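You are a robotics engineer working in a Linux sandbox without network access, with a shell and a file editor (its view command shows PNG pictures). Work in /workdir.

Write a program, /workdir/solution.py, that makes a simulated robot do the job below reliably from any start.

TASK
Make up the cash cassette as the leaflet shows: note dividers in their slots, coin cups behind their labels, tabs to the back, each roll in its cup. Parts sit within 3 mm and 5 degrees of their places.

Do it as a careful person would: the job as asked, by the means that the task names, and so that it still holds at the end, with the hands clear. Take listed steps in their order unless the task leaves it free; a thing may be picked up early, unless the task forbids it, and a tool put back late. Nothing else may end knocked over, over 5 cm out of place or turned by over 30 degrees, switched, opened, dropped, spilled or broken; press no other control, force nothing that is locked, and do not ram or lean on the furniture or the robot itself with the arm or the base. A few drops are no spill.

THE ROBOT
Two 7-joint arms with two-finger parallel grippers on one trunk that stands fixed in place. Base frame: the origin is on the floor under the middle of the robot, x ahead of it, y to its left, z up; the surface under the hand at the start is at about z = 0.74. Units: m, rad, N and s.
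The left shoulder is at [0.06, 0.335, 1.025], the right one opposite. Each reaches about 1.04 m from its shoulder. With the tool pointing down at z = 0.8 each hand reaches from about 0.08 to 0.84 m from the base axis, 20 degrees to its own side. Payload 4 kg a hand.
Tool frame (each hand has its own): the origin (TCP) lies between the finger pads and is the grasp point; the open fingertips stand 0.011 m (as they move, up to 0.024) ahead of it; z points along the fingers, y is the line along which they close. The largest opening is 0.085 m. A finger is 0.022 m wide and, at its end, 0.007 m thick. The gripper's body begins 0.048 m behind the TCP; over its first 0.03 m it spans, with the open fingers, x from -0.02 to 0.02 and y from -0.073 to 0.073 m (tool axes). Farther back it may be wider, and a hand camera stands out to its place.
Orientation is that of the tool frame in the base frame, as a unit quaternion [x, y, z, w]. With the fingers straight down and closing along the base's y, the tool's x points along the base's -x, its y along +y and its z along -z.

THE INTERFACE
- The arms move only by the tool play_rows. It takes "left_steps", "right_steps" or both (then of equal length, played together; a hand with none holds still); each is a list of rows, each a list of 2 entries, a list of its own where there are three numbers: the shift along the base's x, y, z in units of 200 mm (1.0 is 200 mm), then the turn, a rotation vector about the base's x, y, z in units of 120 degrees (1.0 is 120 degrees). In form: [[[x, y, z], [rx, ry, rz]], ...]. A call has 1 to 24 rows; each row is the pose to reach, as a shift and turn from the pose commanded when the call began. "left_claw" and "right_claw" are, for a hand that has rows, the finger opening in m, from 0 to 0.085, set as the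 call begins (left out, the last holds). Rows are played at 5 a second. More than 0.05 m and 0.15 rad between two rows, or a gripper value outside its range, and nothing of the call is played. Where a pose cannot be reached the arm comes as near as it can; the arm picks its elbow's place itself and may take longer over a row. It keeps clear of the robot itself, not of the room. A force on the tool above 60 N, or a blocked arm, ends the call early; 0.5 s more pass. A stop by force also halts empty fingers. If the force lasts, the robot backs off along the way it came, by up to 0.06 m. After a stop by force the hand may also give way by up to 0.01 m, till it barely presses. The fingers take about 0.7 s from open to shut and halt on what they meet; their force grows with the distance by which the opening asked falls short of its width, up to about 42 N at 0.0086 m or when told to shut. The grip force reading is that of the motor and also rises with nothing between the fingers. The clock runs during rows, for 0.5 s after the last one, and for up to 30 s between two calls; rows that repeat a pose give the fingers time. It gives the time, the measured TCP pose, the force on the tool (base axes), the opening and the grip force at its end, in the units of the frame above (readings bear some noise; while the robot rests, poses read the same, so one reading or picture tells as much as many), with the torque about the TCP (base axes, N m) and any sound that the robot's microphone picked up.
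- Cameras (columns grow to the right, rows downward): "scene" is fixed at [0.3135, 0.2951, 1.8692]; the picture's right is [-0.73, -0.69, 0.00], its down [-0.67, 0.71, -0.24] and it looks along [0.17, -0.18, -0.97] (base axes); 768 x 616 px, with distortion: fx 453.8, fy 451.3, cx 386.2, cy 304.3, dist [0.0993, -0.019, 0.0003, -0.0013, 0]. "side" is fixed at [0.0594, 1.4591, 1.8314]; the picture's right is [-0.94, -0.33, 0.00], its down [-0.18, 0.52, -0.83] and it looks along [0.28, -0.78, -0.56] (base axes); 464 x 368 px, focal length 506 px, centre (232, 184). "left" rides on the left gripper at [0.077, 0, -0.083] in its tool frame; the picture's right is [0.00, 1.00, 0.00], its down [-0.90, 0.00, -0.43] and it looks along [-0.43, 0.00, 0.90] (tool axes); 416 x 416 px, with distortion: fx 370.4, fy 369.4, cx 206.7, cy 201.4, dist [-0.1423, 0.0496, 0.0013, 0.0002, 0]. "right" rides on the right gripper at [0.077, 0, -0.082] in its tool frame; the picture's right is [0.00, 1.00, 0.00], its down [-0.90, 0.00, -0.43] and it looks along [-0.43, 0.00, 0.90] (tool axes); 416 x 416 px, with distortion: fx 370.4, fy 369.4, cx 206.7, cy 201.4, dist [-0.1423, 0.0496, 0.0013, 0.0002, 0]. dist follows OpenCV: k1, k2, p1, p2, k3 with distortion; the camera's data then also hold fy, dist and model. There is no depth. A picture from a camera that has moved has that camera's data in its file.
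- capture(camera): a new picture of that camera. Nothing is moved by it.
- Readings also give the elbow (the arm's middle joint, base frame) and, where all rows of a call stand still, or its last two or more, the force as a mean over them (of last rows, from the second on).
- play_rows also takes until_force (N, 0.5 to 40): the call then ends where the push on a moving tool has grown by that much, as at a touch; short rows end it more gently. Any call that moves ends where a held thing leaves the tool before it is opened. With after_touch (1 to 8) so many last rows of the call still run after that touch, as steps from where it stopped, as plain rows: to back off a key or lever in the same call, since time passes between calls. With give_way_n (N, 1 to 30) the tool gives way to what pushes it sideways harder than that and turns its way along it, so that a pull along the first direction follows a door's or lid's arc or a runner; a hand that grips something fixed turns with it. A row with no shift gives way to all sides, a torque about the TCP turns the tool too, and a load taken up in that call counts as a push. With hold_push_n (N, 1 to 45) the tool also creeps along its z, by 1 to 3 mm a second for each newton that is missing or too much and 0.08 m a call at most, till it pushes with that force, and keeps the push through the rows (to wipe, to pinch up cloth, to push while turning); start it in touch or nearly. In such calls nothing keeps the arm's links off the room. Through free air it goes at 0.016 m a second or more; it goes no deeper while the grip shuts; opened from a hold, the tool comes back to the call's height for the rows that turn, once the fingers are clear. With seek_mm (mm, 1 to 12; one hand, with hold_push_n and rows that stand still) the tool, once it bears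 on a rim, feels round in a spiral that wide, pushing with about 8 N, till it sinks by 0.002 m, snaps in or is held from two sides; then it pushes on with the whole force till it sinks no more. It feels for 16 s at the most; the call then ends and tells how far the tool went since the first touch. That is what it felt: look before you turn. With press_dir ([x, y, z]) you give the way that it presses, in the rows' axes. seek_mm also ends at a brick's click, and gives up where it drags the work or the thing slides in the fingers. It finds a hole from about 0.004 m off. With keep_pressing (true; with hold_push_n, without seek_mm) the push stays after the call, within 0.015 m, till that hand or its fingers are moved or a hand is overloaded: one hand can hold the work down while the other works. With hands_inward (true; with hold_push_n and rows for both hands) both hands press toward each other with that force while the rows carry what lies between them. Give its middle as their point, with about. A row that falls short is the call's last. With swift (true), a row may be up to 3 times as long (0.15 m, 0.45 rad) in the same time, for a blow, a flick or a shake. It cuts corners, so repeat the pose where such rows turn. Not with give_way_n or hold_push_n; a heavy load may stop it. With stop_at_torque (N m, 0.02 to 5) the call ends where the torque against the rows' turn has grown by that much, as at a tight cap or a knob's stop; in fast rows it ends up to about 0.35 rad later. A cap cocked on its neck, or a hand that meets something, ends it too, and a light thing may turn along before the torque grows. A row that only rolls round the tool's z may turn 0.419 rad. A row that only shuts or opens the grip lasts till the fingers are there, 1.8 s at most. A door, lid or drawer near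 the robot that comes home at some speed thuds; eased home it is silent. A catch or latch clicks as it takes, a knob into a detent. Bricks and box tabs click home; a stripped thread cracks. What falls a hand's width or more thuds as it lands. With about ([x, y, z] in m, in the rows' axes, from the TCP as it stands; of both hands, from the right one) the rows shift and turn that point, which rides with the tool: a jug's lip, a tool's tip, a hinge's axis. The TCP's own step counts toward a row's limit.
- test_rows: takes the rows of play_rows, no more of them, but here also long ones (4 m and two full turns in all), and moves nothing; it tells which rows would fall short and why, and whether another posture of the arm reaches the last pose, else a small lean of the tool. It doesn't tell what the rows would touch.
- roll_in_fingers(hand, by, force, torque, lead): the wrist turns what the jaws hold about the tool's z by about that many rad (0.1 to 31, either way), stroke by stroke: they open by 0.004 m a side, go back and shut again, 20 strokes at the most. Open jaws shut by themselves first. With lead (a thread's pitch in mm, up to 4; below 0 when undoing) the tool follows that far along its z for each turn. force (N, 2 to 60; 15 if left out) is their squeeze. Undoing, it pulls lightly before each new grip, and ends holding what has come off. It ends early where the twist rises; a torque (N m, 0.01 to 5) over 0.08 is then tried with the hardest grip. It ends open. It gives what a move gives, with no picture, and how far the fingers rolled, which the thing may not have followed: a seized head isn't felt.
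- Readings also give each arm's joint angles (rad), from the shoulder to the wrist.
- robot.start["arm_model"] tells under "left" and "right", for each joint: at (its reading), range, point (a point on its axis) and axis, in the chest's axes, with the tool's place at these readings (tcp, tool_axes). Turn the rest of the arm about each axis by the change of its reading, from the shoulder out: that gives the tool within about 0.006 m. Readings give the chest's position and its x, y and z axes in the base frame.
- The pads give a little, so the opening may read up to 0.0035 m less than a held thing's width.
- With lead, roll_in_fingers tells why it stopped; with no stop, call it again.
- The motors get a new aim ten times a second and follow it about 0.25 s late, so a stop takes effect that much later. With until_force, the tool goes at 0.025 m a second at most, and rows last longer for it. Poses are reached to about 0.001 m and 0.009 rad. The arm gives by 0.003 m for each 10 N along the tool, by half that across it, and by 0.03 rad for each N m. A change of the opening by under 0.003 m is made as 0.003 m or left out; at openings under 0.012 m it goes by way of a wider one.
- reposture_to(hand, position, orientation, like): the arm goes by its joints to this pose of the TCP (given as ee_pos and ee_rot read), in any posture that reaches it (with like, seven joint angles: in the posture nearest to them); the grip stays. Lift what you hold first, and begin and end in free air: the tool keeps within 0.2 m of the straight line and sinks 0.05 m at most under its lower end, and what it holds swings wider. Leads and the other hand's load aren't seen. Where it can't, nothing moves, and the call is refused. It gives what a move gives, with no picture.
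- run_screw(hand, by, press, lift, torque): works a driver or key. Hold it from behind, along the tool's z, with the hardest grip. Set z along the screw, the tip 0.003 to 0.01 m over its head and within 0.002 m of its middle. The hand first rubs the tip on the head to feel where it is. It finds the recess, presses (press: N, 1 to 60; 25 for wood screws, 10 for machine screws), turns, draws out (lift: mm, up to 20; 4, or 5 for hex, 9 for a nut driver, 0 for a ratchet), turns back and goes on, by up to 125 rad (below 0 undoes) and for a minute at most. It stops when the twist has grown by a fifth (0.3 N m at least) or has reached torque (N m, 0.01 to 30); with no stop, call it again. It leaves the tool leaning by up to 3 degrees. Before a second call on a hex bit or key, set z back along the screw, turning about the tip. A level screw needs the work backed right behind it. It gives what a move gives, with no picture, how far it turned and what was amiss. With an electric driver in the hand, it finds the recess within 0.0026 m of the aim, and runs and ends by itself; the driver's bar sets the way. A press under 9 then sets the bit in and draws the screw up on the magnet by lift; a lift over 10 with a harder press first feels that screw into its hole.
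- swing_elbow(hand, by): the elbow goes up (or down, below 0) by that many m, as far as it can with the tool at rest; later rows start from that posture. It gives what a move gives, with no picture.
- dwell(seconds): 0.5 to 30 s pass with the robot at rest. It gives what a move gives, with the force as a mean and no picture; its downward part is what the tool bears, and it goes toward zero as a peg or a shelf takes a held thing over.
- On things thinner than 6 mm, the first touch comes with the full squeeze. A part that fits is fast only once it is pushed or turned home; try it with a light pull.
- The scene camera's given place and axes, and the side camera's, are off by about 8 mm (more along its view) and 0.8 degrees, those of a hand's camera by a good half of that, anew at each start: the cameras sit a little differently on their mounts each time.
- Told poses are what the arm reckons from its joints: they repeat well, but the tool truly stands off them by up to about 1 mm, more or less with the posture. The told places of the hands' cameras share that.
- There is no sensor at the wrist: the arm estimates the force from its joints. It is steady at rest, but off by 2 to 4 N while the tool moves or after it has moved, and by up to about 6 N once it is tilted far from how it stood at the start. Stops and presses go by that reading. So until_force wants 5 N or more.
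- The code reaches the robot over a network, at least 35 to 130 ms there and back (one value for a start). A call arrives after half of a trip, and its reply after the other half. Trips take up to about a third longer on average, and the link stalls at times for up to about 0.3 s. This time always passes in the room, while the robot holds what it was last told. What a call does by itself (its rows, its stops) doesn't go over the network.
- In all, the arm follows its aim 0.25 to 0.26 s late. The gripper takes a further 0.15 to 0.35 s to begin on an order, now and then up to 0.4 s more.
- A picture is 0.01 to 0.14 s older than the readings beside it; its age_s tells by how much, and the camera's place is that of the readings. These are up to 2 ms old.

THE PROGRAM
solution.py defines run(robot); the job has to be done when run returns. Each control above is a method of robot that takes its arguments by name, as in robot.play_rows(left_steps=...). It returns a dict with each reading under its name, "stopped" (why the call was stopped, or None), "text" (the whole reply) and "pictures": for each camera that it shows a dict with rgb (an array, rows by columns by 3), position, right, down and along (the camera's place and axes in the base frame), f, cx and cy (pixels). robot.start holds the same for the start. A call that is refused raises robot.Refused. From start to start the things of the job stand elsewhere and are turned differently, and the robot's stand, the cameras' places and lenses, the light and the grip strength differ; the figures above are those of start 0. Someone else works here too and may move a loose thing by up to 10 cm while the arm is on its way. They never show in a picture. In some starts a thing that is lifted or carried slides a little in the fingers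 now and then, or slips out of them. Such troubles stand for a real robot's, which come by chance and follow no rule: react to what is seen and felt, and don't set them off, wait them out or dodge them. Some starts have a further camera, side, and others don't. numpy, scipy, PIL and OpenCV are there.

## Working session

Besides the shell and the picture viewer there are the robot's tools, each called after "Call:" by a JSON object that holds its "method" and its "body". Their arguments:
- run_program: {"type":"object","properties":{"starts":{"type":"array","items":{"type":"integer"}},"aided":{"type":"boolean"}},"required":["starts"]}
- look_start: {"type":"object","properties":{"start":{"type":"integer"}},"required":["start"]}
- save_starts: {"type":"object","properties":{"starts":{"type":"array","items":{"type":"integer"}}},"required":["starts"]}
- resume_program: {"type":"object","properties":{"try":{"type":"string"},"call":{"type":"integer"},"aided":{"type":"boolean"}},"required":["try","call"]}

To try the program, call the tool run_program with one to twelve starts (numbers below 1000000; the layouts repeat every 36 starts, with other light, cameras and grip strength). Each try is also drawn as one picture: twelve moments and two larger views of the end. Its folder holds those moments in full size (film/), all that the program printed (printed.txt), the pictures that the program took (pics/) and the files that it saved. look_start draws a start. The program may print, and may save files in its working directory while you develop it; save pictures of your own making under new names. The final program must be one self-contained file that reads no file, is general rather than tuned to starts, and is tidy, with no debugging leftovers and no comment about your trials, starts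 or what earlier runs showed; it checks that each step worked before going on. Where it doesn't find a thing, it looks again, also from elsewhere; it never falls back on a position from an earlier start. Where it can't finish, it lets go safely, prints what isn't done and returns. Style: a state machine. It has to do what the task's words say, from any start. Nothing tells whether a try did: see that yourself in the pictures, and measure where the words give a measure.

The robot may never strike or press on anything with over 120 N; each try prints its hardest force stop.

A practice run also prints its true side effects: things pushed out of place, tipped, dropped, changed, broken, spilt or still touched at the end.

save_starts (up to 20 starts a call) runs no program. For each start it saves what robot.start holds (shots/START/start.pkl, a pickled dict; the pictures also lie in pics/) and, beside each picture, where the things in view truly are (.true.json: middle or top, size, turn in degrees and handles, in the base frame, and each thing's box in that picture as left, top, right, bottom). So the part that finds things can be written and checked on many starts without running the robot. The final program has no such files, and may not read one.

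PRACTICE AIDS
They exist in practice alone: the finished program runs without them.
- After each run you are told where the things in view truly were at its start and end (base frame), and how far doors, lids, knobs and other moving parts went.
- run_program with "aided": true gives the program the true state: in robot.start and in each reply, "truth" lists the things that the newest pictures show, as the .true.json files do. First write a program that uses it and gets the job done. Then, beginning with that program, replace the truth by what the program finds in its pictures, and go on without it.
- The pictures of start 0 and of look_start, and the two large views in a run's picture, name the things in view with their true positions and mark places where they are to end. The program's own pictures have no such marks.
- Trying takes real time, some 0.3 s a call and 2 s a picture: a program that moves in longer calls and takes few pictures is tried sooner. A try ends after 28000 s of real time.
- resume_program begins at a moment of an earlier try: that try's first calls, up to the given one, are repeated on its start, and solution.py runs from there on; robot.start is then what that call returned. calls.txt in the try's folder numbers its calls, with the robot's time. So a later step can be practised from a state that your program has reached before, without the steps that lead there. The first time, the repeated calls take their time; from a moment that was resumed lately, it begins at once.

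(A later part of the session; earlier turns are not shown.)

```bash
cd /workdir && cat src/40_arm.py src/50_things.py
```

```text
# ---------------------------------------------------------------- the arms

DOWN = np.diag([1.0, -1.0, -1.0, 1.0])  # fingers down, the camera on the far side
SHOULDER = np.array([0.06, 0.33, 1.025])
UPPER_ARM, FOREARM, WRIST_TO_TCP = 0.4208, 0.3143, 0.3095
JOINT_LIMITS = np.array([2.9, 2.1, 2.9, 2.42, 2.9, 1.95, 2.7])
FULL_STRETCH = 0.722
ELBOW_OUT = 35 * DEG
WIDE = 0.085
FAST, STEADY, SLOW, CREEP = 0.045, 0.025, 0.006, 0.002  # m per row
TOUCH = 8.0
PLUMB = 25 * DEG  # the pitch at which the camera looks straight down


def hand_boxes(opening):
    """Fingers, knuckles, body, camera and wrist, in the tool's frame."""
    knuckle = 62 + opening / 8 / MM
    return np.vstack([finger_boxes(opening), [
        box(-20, 20, -knuckle, knuckle, -95, -48), box(-40, 40, -45, 45, -140, -76),
        box(-65, 0, -25, 25, -145, -90), box(40, 102, -22, 22, -118, -74),
        box(-48, 80, -48, 48, -360, -140)]])


def attitude(spin=0.0, pitch=0.0):
    """The hand turned about the upright, its fingers pitched toward the side of its camera."""
    return turn(z=spin) @ DOWN @ turn(y=pitch)


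class Arm:
    def __init__(self, robot, name, readings):
        self.robot, self.name, self.readings = robot, name, readings
        self.side = 1 if name == "left" else -1
        self.mount = Mount()
        self.offset = np.zeros(3)  # brings its told positions in line with the other arm's
        self.camera = inverse(self.pose) @ self.look().told
        self.rest = shift(0.36, 0.58 * self.side, 1.08) @ DOWN

    def read(self, what):
        return np.asarray(self.readings[f"{self.name}_{what}"], float)

    @property
    def pose(self):
        return frame(self.read("ee_pos") + self.offset, Rotation.from_quat(self.read("ee_rot")).as_matrix())

    @property
    def opening(self):
        return float(self.read("gripper_width"))

    def look(self):
        self.readings.update(self.robot.capture(camera=self.name))
        picture = self.readings["pictures"][self.name]
        return View(dict(picture, position=picture["position"] + self.offset), self.mount, self.pose, self.opening)

    def wrist(self, pose):
        """The wrist as seen from the shoulder; the right arm is the left one's mirror image."""
        return carry(pose, (0, 0, -WRIST_TO_TCP)) * (1, self.side, 1) - SHOULDER

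    def posture(self, pose):
        """The joint angles that reach the pose with the elbow up and out, or None."""
        wrist = self.wrist(pose)
        stretch = np.linalg.norm(wrist)
        if not 0.2 < stretch < FULL_STRETCH:
            return None
        way = wrist / stretch
        out = unit(np.cross(UP, way))
        ahead = (UPPER_ARM ** 2 - FOREARM ** 2 + stretch ** 2) / (2 * stretch)
        elbow = way * ahead + np.sqrt(UPPER_ARM ** 2 - ahead ** 2) * (
            np.cross(way, out) * np.cos(ELBOW_OUT) + out * np.sin(ELBOW_OUT))
        joints, link = [], Rotation.identity()
        for bone in (elbow, wrist - elbow):
            x, y, z = link.inv().apply(unit(bone))
            joints += [np.arctan2(y, x), np.arccos(z)]
            link = link * Rotation.from_euler("ZY", joints[-2:])
        mirror = np.diag([1, self.side, 1])
        axes = link.as_matrix().T @ mirror @ pose[:3, :3] @ mirror
        joints += [np.arctan2(axes[1, 2], axes[0, 2]), np.arccos(np.clip(axes[2, 2], -1, 1)),
                   np.arctan2(-axes[2, 1], axes[2, 0])]
        joints[0] *= -1
        return np.array(joints) if np.all(np.abs(joints) < JOINT_LIMITS) else None

    def strain(self, pose):
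        """0 for a pose that is reached with ease, about 1 for an awkward one, endless beyond reach."""
        joints = self.posture(pose)
        if joints is None:
            return np.inf
        stretch = np.linalg.norm(self.wrist(pose))
        return np.maximum([(stretch - 0.69) / 0.03, (0.36 - stretch) / 0.06, abs(joints[4]) - 1.2,
                           (0.6 - joints[5]) / 0.3, (abs(joints[6]) - 1.5) / 1.2], 0).sum()

    def viewpoint(self, target, distance, axes):
        """The tool's pose, with these axes, at which the camera looks at the target from that far."""
        return shift(*(target - carry(axes @ self.camera, (0, 0, distance)))) @ axes

    def _call(self, control, **arguments):
        try:
            self.readings.update(control(**arguments))
        except self.robot.Refused:
            return False
        return not self.readings["stopped"]

    def _play(self, poses, start, claw=None, **options):
        rows = [[((pose[:3, 3] - start[:3, 3]) / 0.2).tolist(),
                 (untwist(pose @ inverse(start))[3:] / (120 * DEG)).tolist()] for pose in poses]
        options[f"{self.name}_steps"] = rows
        if claw is not None:
            options[f"{self.name}_claw"] = float(claw)
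        return self._call(self.robot.play_rows, **options)

    def leg(self, start, goal, pace, turning=0.125):
        """Eased rows from start to goal; the hand spins the way round that its last joint allows."""
        leans = [lean(pose @ DOWN) for pose in (start, goal)]
        spins = [heading(levelled(pose @ DOWN)) for pose in (start, goal)]
        now, then = self.posture(start), self.posture(goal)
        rough = 0 if now is None or then is None else self.side * (now[6] - then[6])
        first = np.r_[start[:3, 3], leans[0][:2], spins[0]]
        change = np.r_[goal[:3, 3], leans[1][:2], spins[1]] - first
        change[5] = rough + wrap(change[5] - rough)
        rows = max(np.linalg.norm(change[:3]) / pace, np.linalg.norm(change[3:]) / min(turning, 12 * pace))
        count = int(np.ceil(rows)) + 2
        speeds = np.minimum(np.minimum(np.arange(count), np.arange(count)[::-1]) + 1, 3)
        return [shift(*v[:3]) @ turn(*v[3:5]) @ attitude(v[5])
                for v in first + np.outer(np.cumsum(speeds) / speeds.sum(), change)]

    def move(self, *goals, pace=FAST, **options):
        """Go through the goals and come to rest; False where the arm was stopped or fell short."""
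        start, poses = self.pose, []
        for before, goal in zip((start,) + goals, goals):
            if not near(before, goal, 0.1 * MM, 0.05 * DEG):
                poses += self.leg(before, goal, pace, 0.25) + [goal] if options.get("swift") else self.leg(before, goal, pace)
        poses.append(goals[-1])
        for chunk in np.array_split(poses, np.ceil(len(poses) / 24)):
            if not self._play(chunk, start, **options):
                return False
            start = chunk[-1]
            if not near(self.pose, start, 8 * MM, 3 * DEG):
                return False
        return True

    def feel(self, *goals, pace=SLOW, force=TOUCH):
        """Move, but stop at a touch; True where the way was free."""
        return self.move(*goals, pace=pace, until_force=force)

    def set_fingers(self, opening):
        self._play([self.pose] * 2, self.pose, claw=opening)

    def straighten(self, pose):
        """Go to a pose in free air by the joints, so as to arrive in the usual posture."""
        return self._call(self.robot.reposture_to, hand=self.name, position=pose[:3, 3].tolist(),
                          orientation=Rotation.from_matrix(pose[:3, :3]).as_quat().tolist(),
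                          like=self.posture(pose).tolist())

    def is_twisted(self):
        usual = self.posture(self.pose)
        return usual is None or np.abs(self.read("joint angles") - usual)[[1, 3, 4, 5, 6]].max() > 0.5


# ---------------------------------------------------------------- the things and how to hold them

COINS = ("1 ct", "2 ct", "5 ct", "10 ct", "20 ct", "50 ct", "1 euro", "2 euro")
HUES = ((-10, 9), (200, 232), (15, 36), (105, 150), (42, 68), (262, 305))  # from 5 ct upward
LETTERING = (-1, 1, 1, 1, 1, 1, -1, 1)  # dark or bright: it decides where glare turns grey white and orange yellow
NEUTRAL = (0.0, 0.2)
DARK = Colour(vivid=NEUTRAL, shade=(0.0, 0.6))
DARK_IN_ANY_CAST = Colour(vivid=(0.0, 0.6), shade=(0.0, 0.65))
CUP_COLOURS = [Colour(vivid=NEUTRAL, shade=(0.72, 2.0)), Colour(vivid=NEUTRAL, shade=(0.28, 0.62)),
               *map(Colour, HUES)]
ROLL_COLOURS = [Colour(vivid=NEUTRAL, shade=(0.9, 2.0)), Colour(vivid=NEUTRAL, shade=(0.5, 1.0)),
                *map(Colour, HUES[:2]), Colour((20, 54), (0.33, 1.0), (0.9, 2.0)), Colour(HUES[3]),
                Colour(HUES[4], (0.18, 1.0)), Colour(HUES[5])]
MAT = Colour((20, 42), (0.3, 0.65))
AHEAD, LEFT = np.eye(3)[:2]
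HALF_TURN = turn(z=np.pi)
OVERTURN = turn(x=np.pi)


def both_ways(*values):
    return [0] * (0 in values) + [value * sign for value in values if value for sign in (1, -1)]


PITCHES = both_ways(0, 8, 16, 24, 32, 40)
ALL_PITCHES = both_ways(0, 15, 30, 45, 60, 75, 90)


@dataclass(eq=False)
class Grasp:
    pose: np.ndarray    # of the tool, in the frame of the thing
    width: float
    opening: float
    cost: float
    grope: float = 0.0  # so much deeper the fingers go, unless they touch what it lies on

    @property
    def spare(self):
        """So much less deep it still holds."""
        return 8 * MM if self.width < 5 * MM else 2 * MM


def pinches(tip, closing, width, opening, cost=0.0, approach=-UP, pitches=PITCHES, grope=0.0):
    """Grasps that close along a line, with the fingers' foremost corner as deep as the tip (all in mm)."""
    for across, pitch in itertools.product((closing, -closing), pitches):
        middle = (np.array(tip) - approach * 11 * abs(np.sin(pitch * DEG))) * MM
        pose = frame(middle, np.c_[np.cross(across, approach), across, approach]) @ turn(y=pitch * DEG)
        yield Grasp(pose @ shift(z=-tip_reach(width * MM)), width * MM, opening * MM,
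                    cost + (abs(pitch) + max(-pitch, 0) / 2) / 30, grope * MM)


class Thing:
    """A part that has a seat in the cassette."""
    hand = "right"
    turns = 18      # steps of 10 degrees until it looks the same again
    drop = 0.0      # from how high above its seat it may be let go
    most_sag = 30 * MM  # if it slides farther down in the fingers, it is lost
    sure = 0.7      # the share of its edges that has to agree with a picture
    coloured = 0.45  # the share of it that has to show its colour
    leeway = np.array([2 * MM, 2 * MM, 0])  # an offset that doesn't count, since its seat encloses it
    play = np.array([6 * MM, 3 * MM, 0, 0, 0, 3 * DEG])  # so far round its seat it is looked for
    freedom = np.ones(6)
    stance = np.eye(4)
    ridges = ()

    def __init__(self, name, shape, paint, seat):
        self.name, self.shape, self.paint, self.seat = name, shape, paint, seat
        self.pose, self.missing, self.seated = None, True, False
        self.tries = self.postponed = self.centrings = self.vain_hunts = 0
        self.misgrasps = []  # poses of the tool at which a grasp failed
        self.blanks = []  # where it seemed to be when the fingers shut on nothing
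        self.drags = []  # those that have been tried on it
        self.stray = False  # it may lie any way up, and on anything

    @property
    def colour(self):
        """A stray thing may turn a brighter face to the light; one that isn't found may be washed out by it."""
        paint = self.paint.washed_out() if self.vain_hunts else self.paint
        return replace(paint, shade=(paint.shade[0], paint.shade[1] * (1.5 if self.stray else 1)))

    def twins(self, pose):
        """The poses that are as good as this one."""
        return [pose, pose @ HALF_TURN]

    def rivals(self, pose):
        """The poses that a picture may pass off as this one."""
        return [pose]

    def variants(self, pose):
        """The same for a stray thing."""
        return self.rivals(pose)

    def guesses(self, views):
        return laid_on_lines(views, self.shape, self.colour, self.ridges)

    def fit(self, views, poses, span, others, guesses=1, play=0.0):
        """The best fit near any of the poses; the first of them is favoured."""
        fits = [locate(views, self.shape, pose, span * self.freedom, others, None, guesses, play * self.freedom)
                for pose in poses]
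        return max(fits, key=lambda fit: fit.quality + 0.015 * (fit is fits[0]))

    def proven(self, views, fit, others):
        """The fit, judged by whatever tells of the thing besides its edges."""
        return fit

    def has_own_print(self, views, pose, others=()):
        return True

    def is_laid_out(self, view, pose):
        """Whether it shows as one of its kind does before it has been touched."""
        return True

    def routes(self, goal):
        """The ways by which it may be carried, the best first, each as its poses on the way."""
        return [[goal]]

    def entry(self, attempt):
        """The way from just above the cassette's walls into the seat, relative to the seat."""
        return [shift(z=(WALL + 4 - FLOOR) * MM)]

    def stroke(self, way):
        """How a fingertip that bears on it moves, to draw it that way."""
        return way

    def tint(self, views, pose):
        return np.median([self.colour.share(view, carry(pose, self.shape.core)) for view in views])

    def foot(self, pose):
        return carry(pose, corners(self.shape.bounds))[:, 2].min()

    def middle(self, pose):
        return carry(pose, self.shape.bounds.mean(0))

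    def crest(self):
        """The highest point of its waist, or the middle of its top where that is level."""
        body = self.shape.body
        return carry(self.pose, body.mean(0) + np.ptp(body, axis=0) * (0, 0.5, 0.5) * np.clip(self.pose[2, :3] / 0.3, -1, 1))

    def off_seat(self):
        """How far its middle is from its place, and by what angle it is turned from it."""
        off = (self.middle(self.pose) - self.middle(self.seat)) @ self.seat[:3, :3]
        off[2] = max(off[2], off[2] / 2)  # it can only seem to lie deeper than its seat
        return (np.linalg.norm(np.maximum(np.abs(off) - self.leeway, 0)),
                min(apart(self.seat, pose)[1] for pose in self.twins(self.pose)))

    def may_show_in(self, views):
        if self.missing and self.vain_hunts:
            return True
        return self.pose is not None and np.mean([view.shows(carry(self.pose, self.shape.core)) for view in views]) > 0.9

    def is_home(self):
        return not self.missing and bool(np.all(np.less(self.off_seat(), (2.8 * MM, 4.5 * DEG))))


class Divider(Thing):
    sure = 0.6
    coloured = 0.25
    leeway = np.array([12 * MM, 0, 0])
    stance = turn(x=np.pi / 2)
    ridges = [shift(z=24 * MM)]

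    def __init__(self, name, seat):
        super().__init__(f"{name} note divider", DIVIDER, Colour(vivid=NEUTRAL, shade=(0.55, 2.0)), seat)

    def rivals(self, pose):
        return [rival for rival in (pose, pose @ OVERTURN) if rival[2, 2] > -0.8]

    def variants(self, pose):
        """Only the upper rim may show, and then its lean is uncertain."""
        rim = shift(z=np.copysign(24 * MM, pose[2, 2]))
        return self.rivals(pose) + [pose @ rim @ turn(x=angle * DEG) @ inverse(rim) for angle in both_ways(7, 14, 21, 28)]

    def grasps(self):
        for x in both_ways(0, 15, 30):
            yield from pinches((x, 0, -4), LEFT, 3, 18, abs(x) / 40)

    def rare_grasps(self):
        """By its faces from any edge, and from edge to edge."""
        for x, side, depth in itertools.product(both_ways(0, 22, 44, 60), (1, -1), (28, 15)):
            yield from pinches((x, 0, side * (24 - depth)), LEFT, 3, 16, abs(x) / 30 + (28 - depth) / 20,
                               -side * UP, ALL_PITCHES)
        for x, side, skew, spare in itertools.product(
                both_ways(0, 20, 40, 56, 67), (1, -1), np.array(both_ways(0, 10, 20)) * DEG, (10, 5)):
            _, approach, closing = turn(x=skew)[:3, :3].T * side
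            width = 48 * np.cos(skew) + 3 * abs(np.sin(skew))
            outward = max(abs(x) - 40, 0) / 4  # near an end, a shallow grip would let it twist out
            deeper = 0 if skew else outward
            yield from pinches(x * AHEAD + approach * (24 * abs(np.sin(skew)) - 1.5 + deeper), closing, width,
                               width + spare, 15 / spare + abs(x) / 60 + max(outward - 4, 0) + abs(skew) * 4,
                               approach, both_ways(0, 12, 25), 9 - deeper)

    def entry(self, attempt):
        """The far corner goes in first and slides up to the wall; then the near corner swings in."""
        corner, extra = shift(77.4 * MM, 0, -24 * MM), 0.5 * (attempt % 3)
        steps = [(-2.5, 4, 4), (-2.5, -6, 4), (0.8 + extra, -6, 4), (1 + extra, -6, 0), (0.3 + extra, -8, 0)]
        return [shift(x * MM, 0, (WALL - FLOOR + z) * MM) @ corner @ turn(y=tilt * DEG) @ inverse(corner)
                for x, z, tilt in steps]


class Cup(Thing):
    hand = "left"
    turns = 36
    drop = 12 * MM
    ridges = [shift(0, y * MM, z * MM) @ turn(z=angle) for y in (-19.5, 19.5) for z in (1, RIM) for angle in (0, np.pi)]

    def __init__(self, coin, seat):
        super().__init__(f"{COINS[coin]} cup", CUP, CUP_COLOURS[coin], seat)

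    def twins(self, pose):
        return [pose]

    def rivals(self, pose):
        return [pose, pose @ HALF_TURN]

    def grasps(self):
        for x, y in itertools.product(both_ways(0, 20), both_ways(18.7)):
            yield from pinches((x, y, RIM - 17), LEFT, 2.5, 13, abs(x) / 50)
        yield from pinches((53.7, 0, TAB - 25), AHEAD, 2.5, 13, 1.0)
        yield from pinches((-53.7, 0, RIM - 16), AHEAD, 2.5, 13, 2.0)

    def rare_grasps(self):
        """By the end of a side wall, by the tab or the front wall from the side, and round the body."""
        for x, y in itertools.product(both_ways(36), both_ways(18.7)):
            yield from pinches((x, y, RIM - 14), LEFT, 2.5, 13, 1.2, pitches=ALL_PITCHES)
        for y in both_ways(0, 6):
            yield from pinches((53.7, y, TAB - 21), AHEAD, 2.5, 13, 1.0, pitches=ALL_PITCHES)
            yield from pinches((-53.7, y, RIM - 13), AHEAD, 2.5, 11, 2.5, pitches=both_ways(20, 30, 40, 50))
        for x, side in itertools.product(both_ways(0, 20, 38), (1, -1)):
            yield from pinches((x, 0, RIM / 2 - 9 * side), LEFT, 40, 50, 2.5, -side * UP, ALL_PITCHES)
            yield from pinches((x, -10 * side, RIM / 2), UP, RIM, RIM + 10, 2.5, -side * LEFT, ALL_PITCHES)


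class Roll(Thing):
    drop = 34 * MM
    most_sag = 13 * MM
    freedom = np.array([1, 1, 1, 0, 1, 1])

    def __init__(self, coin, cup):
        shape = ROLLS[coin]
        super().__init__(f"{COINS[coin]} roll", shape, ROLL_COLOURS[coin],
                         cup.seat @ shift(z=3.8 * MM + shape.radius))
        self.lettering = LETTERING[coin]
        self.leeway = np.array([52 * MM - shape.length / 2, 17 * MM - shape.radius, 2 * MM])
        self.play = np.r_[self.leeway[0], Thing.play[1:]]

    def twins(self, pose):
        upright = pose @ turn(x=np.arctan2(-pose[2, 1], pose[2, 2]))
        return [twin @ turn(x=angle * DEG) for twin in super().twins(upright)
                for angle in (both_ways(0, 15, 30, 60, 90) if self.stray else [0])]

    def guesses(self, views):
        return slid_along_sight(views, self.shape, self.colour)

    def proven(self, views, fit, others):
        return replace(fit, quality=(fit.quality + print_agreement(views, self.shape, self.twins(fit.pose)[0], others)) / 2)

    def has_own_print(self, views, pose, others=()):
        return lettering_of(views, self.shape, self.twins(pose)[0], others) == self.lettering

    def is_laid_out(self, view, pose):
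        beside = np.array(list(itertools.product((-20, 0, 20), (-22, 22), [-8]))) * MM
        return MAT.share(view, carry(pose, beside)) > 0.3 and self.has_own_print([view], pose)

    def routes(self, goal):
        """Across the cups, so that it can't fall into a wrong one."""
        goal = goal @ shift(x=-5 * MM)
        aside = carry(inverse(goal), self.pose[:3, 3])[1]
        across = [[goal @ shift(y=aside) @ quarter, goal @ quarter, goal]
                  for quarter in (turn(z=np.pi / 2), turn(z=-np.pi / 2))]
        return across * bool(abs(aside) > 0.03) + [[goal]]

    def stroke(self, way):
        """Sideways it rolls, half as far as the finger goes, and it mustn't roll out from under it."""
        across = way - self.pose[:3, 0] * (way @ self.pose[:3, 0])
        return (way + across) * (1, 1, 0) / max(np.linalg.norm(across) / (6 * MM), 1)

    def way_to_middle(self):
        return self.seat[:3, 0] * ((self.seat - self.pose)[:3, 3] @ self.seat[:3, 0])

    def grasps(self):
        radius = self.shape.radius / MM
        for depth in (min(radius - 2, 10), radius - 4.6):
            yield from pinches((0, 0, -depth), LEFT, 2 * radius, 2 * radius + 9, (10 - depth) / 2)

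    def rare_grasps(self):
        """Off its middle, steeply, and from end to end."""
        radius, length = self.shape.radius / MM, self.shape.length / MM
        for x, depth in itertools.product(np.linspace(5 - length / 2, length / 2 - 5, 11), (12, radius - 2, 3)):
            yield from pinches((x, 0, -depth), LEFT, 2 * radius, 2 * radius + 7, 1 + abs(x) / 15 + (12 - depth) / 3,
                               pitches=[pitch for pitch in ALL_PITCHES if abs(pitch) < 8 * depth])
        if length < 80:
            yield from pinches((0, 0, -4), AHEAD, length, min(length + 10, 85), 4.0)
```

```bash
cd /workdir && cat src/60_scene.py
```

```text
# ---------------------------------------------------------------- what is known of the table

TABLE_TOP = np.array([box(-2000, 2000, -2000, 2000, -100, 0)])
WORKPLACE = np.array([box(-200, 400, -800, 800, -100, 300)])
MAT_CELL = np.array([box(-55, 55, -26, 26, 0, 10), box(-24, 24, -10.3, 10.3, 10, 13)])
ON_MAT = 9.7 * MM
SNUG = np.array([2 * MM, 2 * MM, 1.5 * MM, 0.4 * DEG, 0.4 * DEG, 0.4 * DEG])
NUDGE = np.array([5 * MM, 5 * MM, 0, 0, 0, 1.5 * DEG])
WHOLE_BAYS = [shift(y=bays * 44 * MM) for bays in both_ways(1, 2, 3, 4)]  # so shifted, it looks much the same


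def on_table(pose):
    return shift(*pose[:2, 3], TABLE) @ turn(z=heading(pose))


def loaded_rack(slots):
    return Solid([*RACK.boxes, *(carry(slot, DIVIDER.boxes[0]) for slot in slots)])


class Scene:
    def __init__(self, cassette, bays):
        self.cassette = self.middle = cassette
        dividers = [Divider(name, cassette @ shift(SLOT_MIDDLE * MM, y * MM, (FLOOR + 24) * MM))
                    for name, y in zip(("right", "middle", "left"), SLOT_SIDES[::-1])]
        cups = [Cup(coin, cassette @ shift(BAY_MIDDLE * MM, BAY_SIDES[bay] * MM, FLOOR * MM))
                for coin, bay in enumerate(bays)]
        self.things = dividers + cups + [Roll(coin, cup) for coin, cup in enumerate(cups)]
        self.racked = dict(zip(dividers, RACK_SLOTS))
        self.rack = self.rack_home = None
        self.mat = []
        self.plain = 0.5  # the share of the cassette's edges that has to agree with a picture
        self.leaflet = LEAFLET * (2, 1.5, 1), self._leaflet_at(0.17, 0, 0)  # till it is found, all the room it may take

    def _leaflet_at(self, ahead, aside, angle):
        return self.middle @ shift(ahead, aside) @ turn(z=angle) @ turn(y=LEAFLET_LEAN)

    def find_leaflet(self, views):
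        """Find it by its pattern of dark drawings; True where that is clear."""
        pattern = np.vstack([DRAWINGS, PAPER])
        is_paper = np.arange(len(pattern)) >= len(DRAWINGS)

        def mismatch(place, coarse=False):
            points, total = carry(self._leaflet_at(*place), pattern), 0
            for view in views:
                pixels = view.project(points)
                seen = ((pixels > 0) & (pixels < view.size)).all(1) if coarse else view.shows(points)
                if seen.mean() > 0.4:
                    total -= np.corrcoef(view.colours(pixels[seen]).min(1), is_paper[seen])[0, 1]
            return np.nan_to_num(total) / len(views)

        places = itertools.product(np.arange(0.17, 0.36, 0.015), np.arange(-0.24, 0.25, 0.015), np.arange(-30, 31, 6) * DEG)
        rough = min(places, key=lambda place: mismatch(place, True))
        best = minimize(mismatch, rough, method="Nelder-Mead",
                        options={"initial_simplex": rough + np.eye(4, 3) * (0.01, 0.01, 3 * DEG)})
        if best.fun < -0.85:
            self.leaflet = LEAFLET, self._leaflet_at(*best.x)
        return best.fun < -0.85

    def parts(self, *without):
        """The shapes that may hide something, with their poses."""
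        parts = [(thing.shape, thing.pose) for thing in self.things
                 if thing.pose is not None and not (thing.stray and thing.missing) and thing not in without]
        if self.rack is not None and RACK not in without:
            parts.append((RACK, self.rack))
        return parts if CASSETTE in without else parts + [(CASSETTE, self.cassette)]

    def bulk(self, *without, leaflet=True):
        """All that a hand has to keep clear of."""
        return Bulk([(shape.boxes, pose) for shape, pose in self.parts(*without)]
                    + [(MAT_CELL, pose) for pose in self.mat]
                    + [(TABLE_TOP, self.middle)] + [self.leaflet] * leaflet)

    def _sight_cassette(self, views, span=NUDGE):
        return locate(views, CASSETTE, on_table(self.cassette), span, self.parts(CASSETTE), SNUG, 2)

    def move_cassette(self, pose):
        change, self.cassette = pose @ inverse(self.cassette), pose
        for thing in self.things:
            thing.seat = change @ thing.seat
            if thing.seated:
                thing.pose = change @ thing.pose

    def confirm_cassette(self, views):
        """Correct its pose by views that may show it; False where they show that it isn't there."""
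        fit = self._sight_cassette(views)
        if fit.quality > 0.6 and fit.share > 0.2:
            self.move_cassette(fit.pose)
        return fit.quality > self.plain - 0.1 or fit.share < 0.2

    def seek_cassette(self, views):
        """Find it, with all that sits in it, wherever it is in views of the whole; True where it has been moved."""
        known, fits = self.cassette, []
        for pose in [known, *(fit.pose for view in views for fit in cassette_sightings(view))]:
            self.move_cassette(pose)
            fits.append(self._sight_cassette(views))
        best = max(fits, key=lambda fit: fit.quality * (fit.share > 0.15))
        moved = best.quality > max(fits[0].quality + 0.15, 0.55)
        self.move_cassette(best.pose if moved else known)
        return moved

    def follow_cassette(self, close, wide):
        """Find the cassette in a wide view, then more exactly in a close one; the wide one is shifted to agree."""
        usual = np.median(wide.mount.offsets[-7:], 0)
        wide.told = frame(usual) @ wide.told
        rough = self._sight_cassette([wide])
        if rough.quality < self.plain:
            return False
        self.move_cassette(rough.pose)
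        fine = self._sight_cassette([close], NUDGE / 2)
        if fine.quality > 0.5 and near(fine.pose, rough.pose, 4 * MM, 1.2 * DEG):
            self.move_cassette(fine.pose)
            wide.told = fine.pose @ inverse(rough.pose) @ wide.told
            wide.mount.offsets.append(usual + (fine.pose - rough.pose)[:3, 3])
        return True

    def update(self, view, things):
        """Follow those of the things that should show in the view, and look for the missing ones."""
        if any(thing in self.racked for thing in things):
            self.follow_rack(view)
        things = [thing for thing in things if thing not in self.racked and not thing.stray]
        for thing in things:
            if thing.pose is not None and view.shows(carry(thing.pose, thing.shape.core)).all():
                fit = thing.fit([view], thing.rivals(thing.pose), FLAT * 0.6, self.parts(thing))
                thing.missing = not (fit.quality > thing.sure - 0.08 and thing.tint([view], fit.pose) > 0.25
                                     and thing.has_own_print([view], fit.pose))
                if not thing.missing:
                    thing.pose = fit.pose
        sightings = [(merit, thing, pose) for thing in things if thing.missing
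                     for merit, pose in self._sightings(view, thing)]
        for _, thing, pose in sorted(sightings, key=lambda sighting: -sighting[0]):
            if thing.missing and self._is_vacant(thing, pose):
                if isinstance(thing, Roll) and thing.pose is None:
                    self.mat.append(on_table(pose))
                thing.pose, thing.missing = pose, False

    def _sightings(self, view, thing):
        stance = raised(thing.stance, TABLE + ON_MAT * isinstance(thing, Roll) - thing.foot(thing.stance))
        known = [(other.shape, other.pose) for other in self.things if not other.missing]
        for pose in candidates(view, thing.shape, thing.colour, stance, 5, thing.turns, known):
            fit = thing.fit([view], thing.rivals(pose), FLAT * 0.7, known)
            tint = thing.tint([view], fit.pose)
            if fit.quality > thing.sure and fit.share > 0.7 and tint > 0.3 and thing.is_laid_out(view, fit.pose):
                yield fit.quality ** 2 * (0.5 + tint), fit.pose

    def survey(self, views, wanted):
        """From views of one spot, see how the wanted thing and all others there lie; gives those things."""
        if self.rack is not None:
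            fit = self._sight_rack(views, self.rack)
            if fit.quality > 0.6 and fit.share > 0.4:
                self.move_rack(fit.pose)
        things = [wanted] + [thing for thing in self.things
                             if thing is not wanted and thing not in self.racked and thing.may_show_in(views)]
        for thing in things:
            self._examine(views, thing)
        return things

    def _examine(self, views, thing):
        fit = self._follow(views, thing)
        if fit.quality < (0.9 if thing.stray else thing.sure):
            fit = max([fit, *self._discover(views, thing)], key=Fit.merit)
        missing = fit.quality < (0.7 if thing.missing else 0.5)
        if missing and not thing.stray and self._may_be_hidden(thing):
            return
        thing.missing = missing
        upset = (thing.missing or thing.stray or thing.seated
                 or not any(near(twin, thing.pose, 3 * MM, 4 * DEG) for twin in thing.twins(fit.pose)))
        if upset and not thing.missing:
            thing.pose = thing.twins(fit.pose)[0]
        thing.seated = thing.is_home()
        thing.stray = upset and not thing.seated
        if thing.stray and not thing.missing:
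            self.settle(thing)

    def settle(self, thing):
        """What seems to lie nearly flat on the table or the cassette's floor does so; nothing sinks into them."""
        floors = Bulk([(TABLE_TOP, self.middle), (CASSETTE_FLOOR[None], self.cassette)])
        upward = max((*thing.pose[:3, :3].T, *-thing.pose[:3, :3].T), key=UP.dot)
        middle = frame(thing.middle(thing.pose))
        level = middle @ turn(*np.cross(upward, UP)) @ inverse(middle) @ thing.pose
        if upward[2] > np.cos(8 * DEG) and floors.room(thing.shape.boxes, level) < 3.2 * MM:
            thing.pose = level
        thing.pose = raised(thing.pose, -floors.room(thing.shape.boxes, thing.pose, enough=0.0))

    def _follow(self, views, thing):
        if thing.pose is None:
            return Fit(None)
        fit = self._polish(views, thing, (thing.variants if thing.stray else thing.rivals)(thing.pose))
        return fit if self._is_likely(views, thing, fit, 0.4) else Fit(None)

    def _polish(self, views, thing, poses):
        """The best fit near the poses; where the fingers have shut on nothing, only a very good one counts."""
        fit = thing.proven(views, thing.fit(views, poses, FREE * 0.3, self.parts(thing), 3), self.parts(thing))
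        doubts = sum(np.linalg.norm(thing.middle(fit.pose) - spot) < 10 * MM for spot in thing.blanks)
        return replace(fit, quality=max(fit.quality, 0) ** (1 + min(doubts, 2)))

    def _discover(self, views, thing):
        others = self.parts(thing)
        guesses = ranked_guesses(views, thing.shape, thing.colour, thing.guesses(views), thing.coloured * 4 / 3)
        poses = (pose for pose in guesses if self._is_vacant(thing, pose))
        seats = [other.seat for other in self.things if type(other) is type(thing) and not other.seated]
        fits = [thing.fit(views, [pose], FREE * 0.4, others) for pose in distinct(poses, 30, 8 * MM, 14 * DEG)]
        fits += [thing.fit(views, [seat], thing.play, others, 1, SNUG / 2) for seat in seats]
        fits = sorted((fit for fit in fits if self._is_likely(views, thing, fit)), key=lambda fit: -fit.quality)
        fits = [self._polish(views, thing, [pose]) for fit in fits[:3] for pose in thing.variants(fit.pose)]
        return [fit for fit in fits if fit.quality > 0.7 and self._is_likely(views, thing, fit)
                and thing.has_own_print(views, fit.pose, others)]

    def _is_likely(self, views, thing, fit, strictness=1.0):
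        """Whether enough of it shows, in its colour, resting on something, and where nothing else is."""
        fixed = Bulk([(CASSETTE.boxes, self.cassette), (TABLE_TOP, self.middle), self.leaflet]
                     + [(other.shape.boxes, other.pose) for other in self.things
                        if other.seated and other is not thing and not isinstance(other, Roll)])
        return (fit.share > 0.45 * strictness and thing.tint(views, fit.pose) > thing.coloured * strictness
                and self.bulk(thing, leaflet=False).room(thing.shape.boxes, fit.pose) < 7 * MM
                and fixed.room(thing.shape.boxes, fit.pose) > -7 * MM and self._is_vacant(thing, fit.pose))

    def is_covered(self, thing, pose):
        """Whether a stray thing lies over that place."""
        return any(Bulk([(other.shape.boxes, other.pose)]).room(thing.shape.boxes, pose, UP * 0.1) < MM
                   for other in self.things if other.stray and not other.missing and other is not thing)

    def _may_be_hidden(self, thing):
        return self.is_covered(thing, thing.pose) or any(other.stray and other.missing for other in self.things)

    def is_on_table(self, pose, margin=0.0):
        return inside([carry(inverse(self.middle), pose[:3, 3])], WORKPLACE, -margin)[0]

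    def _is_vacant(self, thing, pose):
        """Whether the place is on the table and not taken; a roll may lie in a cup."""
        return self.is_on_table(pose) and not any(
            inside(carry(inverse(other.pose) @ pose, thing.shape.core), other.shape.body[None], MM).mean() > 0.35
            for other in self.things
            if not other.missing and other is not thing and {type(thing), type(other)} != {Cup, Roll})

    def move_rack(self, pose):
        self.rack = pose
        self.rack_home = pose if self.rack_home is None else self.rack_home
        for divider, slot in self.racked.items():
            divider.pose = pose @ slot

    def _sight_rack(self, views, pose):
        """The rack with its dividers; as those may lean or glare, its own edges count for half."""
        others, slots = self.parts(RACK, *self.racked), self.racked.values()
        fit = locate(views, loaded_rack(slots), pose, FLAT, others)
        bare = refine(views, RACK, fit.pose, SNUG / 2, others + [(DIVIDER, fit.pose @ slot) for slot in slots])
        return replace(fit, quality=(fit.quality + bare.quality) / 2)

    def follow_rack(self, view):
        """Find the rack where it was, or else anywhere in the view."""
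        fits = [] if self.rack is None else [self._sight_rack([view], self.rack)]
        if not fits or fits[0].quality < 0.72:
            fits += [self._sight_rack([view], pose) for pose in candidates(
                view, loaded_rack(self.racked.values()), DARK, shift(z=TABLE) @ HALF_TURN, 5, 18,
                self.parts(RACK, *self.racked))]
        fits = [fit for fit in fits if fit.share > 0.7 and fit.quality > 0.6]
        for divider in self.racked:
            divider.missing = not fits
        if fits:
            self.move_rack(max(fits, key=lambda fit: fit.quality).pose)


def cassette_sightings(view):
    span = np.array([15 * MM, 15 * MM, 15 * MM, 0, 0, 6 * DEG])
    fits = [locate([view], CASSETTE, pose, span, slack=FREE)
            for pose in candidates(view, CASSETTE, DARK_IN_ANY_CAST, shift(z=TABLE), 3, 36, tile=140)]
    if fits:
        best = max(fits, key=Fit.merit)
        fits += [locate([view], CASSETTE, best.pose @ slip, span / 2, slack=FREE) for slip in WHOLE_BAYS]
    return fits


def find_cassette(view):
    fits = [fit for fit in cassette_sightings(view) if fit.quality > 0.55 and fit.share > 0.4]
    return max(fits, key=Fit.merit).pose if fits else None


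def white_of(view, cassette):
    """The colour of white: its cast from the cassette's grey floor, its brightness from the table."""
    floor = carry(cassette, lattice(box(0, 100, -160, 160, FLOOR, FLOOR), (9, 15, 1)))
    grey = np.median(view.colours(view.project(floor)), 0)
    return (grey * np.percentile((view.rgb / grey).max(2), 90)).astype(np.float32)


def read_labels(views, cassette):
    """For each coin its bay. The labels have the colours and the lettering of the rolls."""
    costs = []
    for label in LABELS:
        points = carry(cassette, lattice(label, (9, 21, 1)))
        view = max(views, key=lambda view: view.shows(points).mean() - apart(view.pose, cassette)[0] / 10)
        rgb = view.colours(view.project(points)).reshape(9, 21, 3) / view.mount.white
        paper = rgb[:, [0, 1, -2, -1]].mean((0, 1))
        hue, saturation, _ = cv2.cvtColor(paper[None, None], cv2.COLOR_RGB2HSV)[0, 0]
        ink = rgb[2:7, 4:17].mean() / paper.mean() - 1
        unlike = [saturation * 5] * 2 + [(wrap(hue - np.mean(hues), 360) / 60) ** 2 for hues in HUES]
        costs.append(unlike - np.multiply(LETTERING, np.clip(ink * 10, -1, 1)))
    return linear_sum_assignment(np.transpose(costs))[1]
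```

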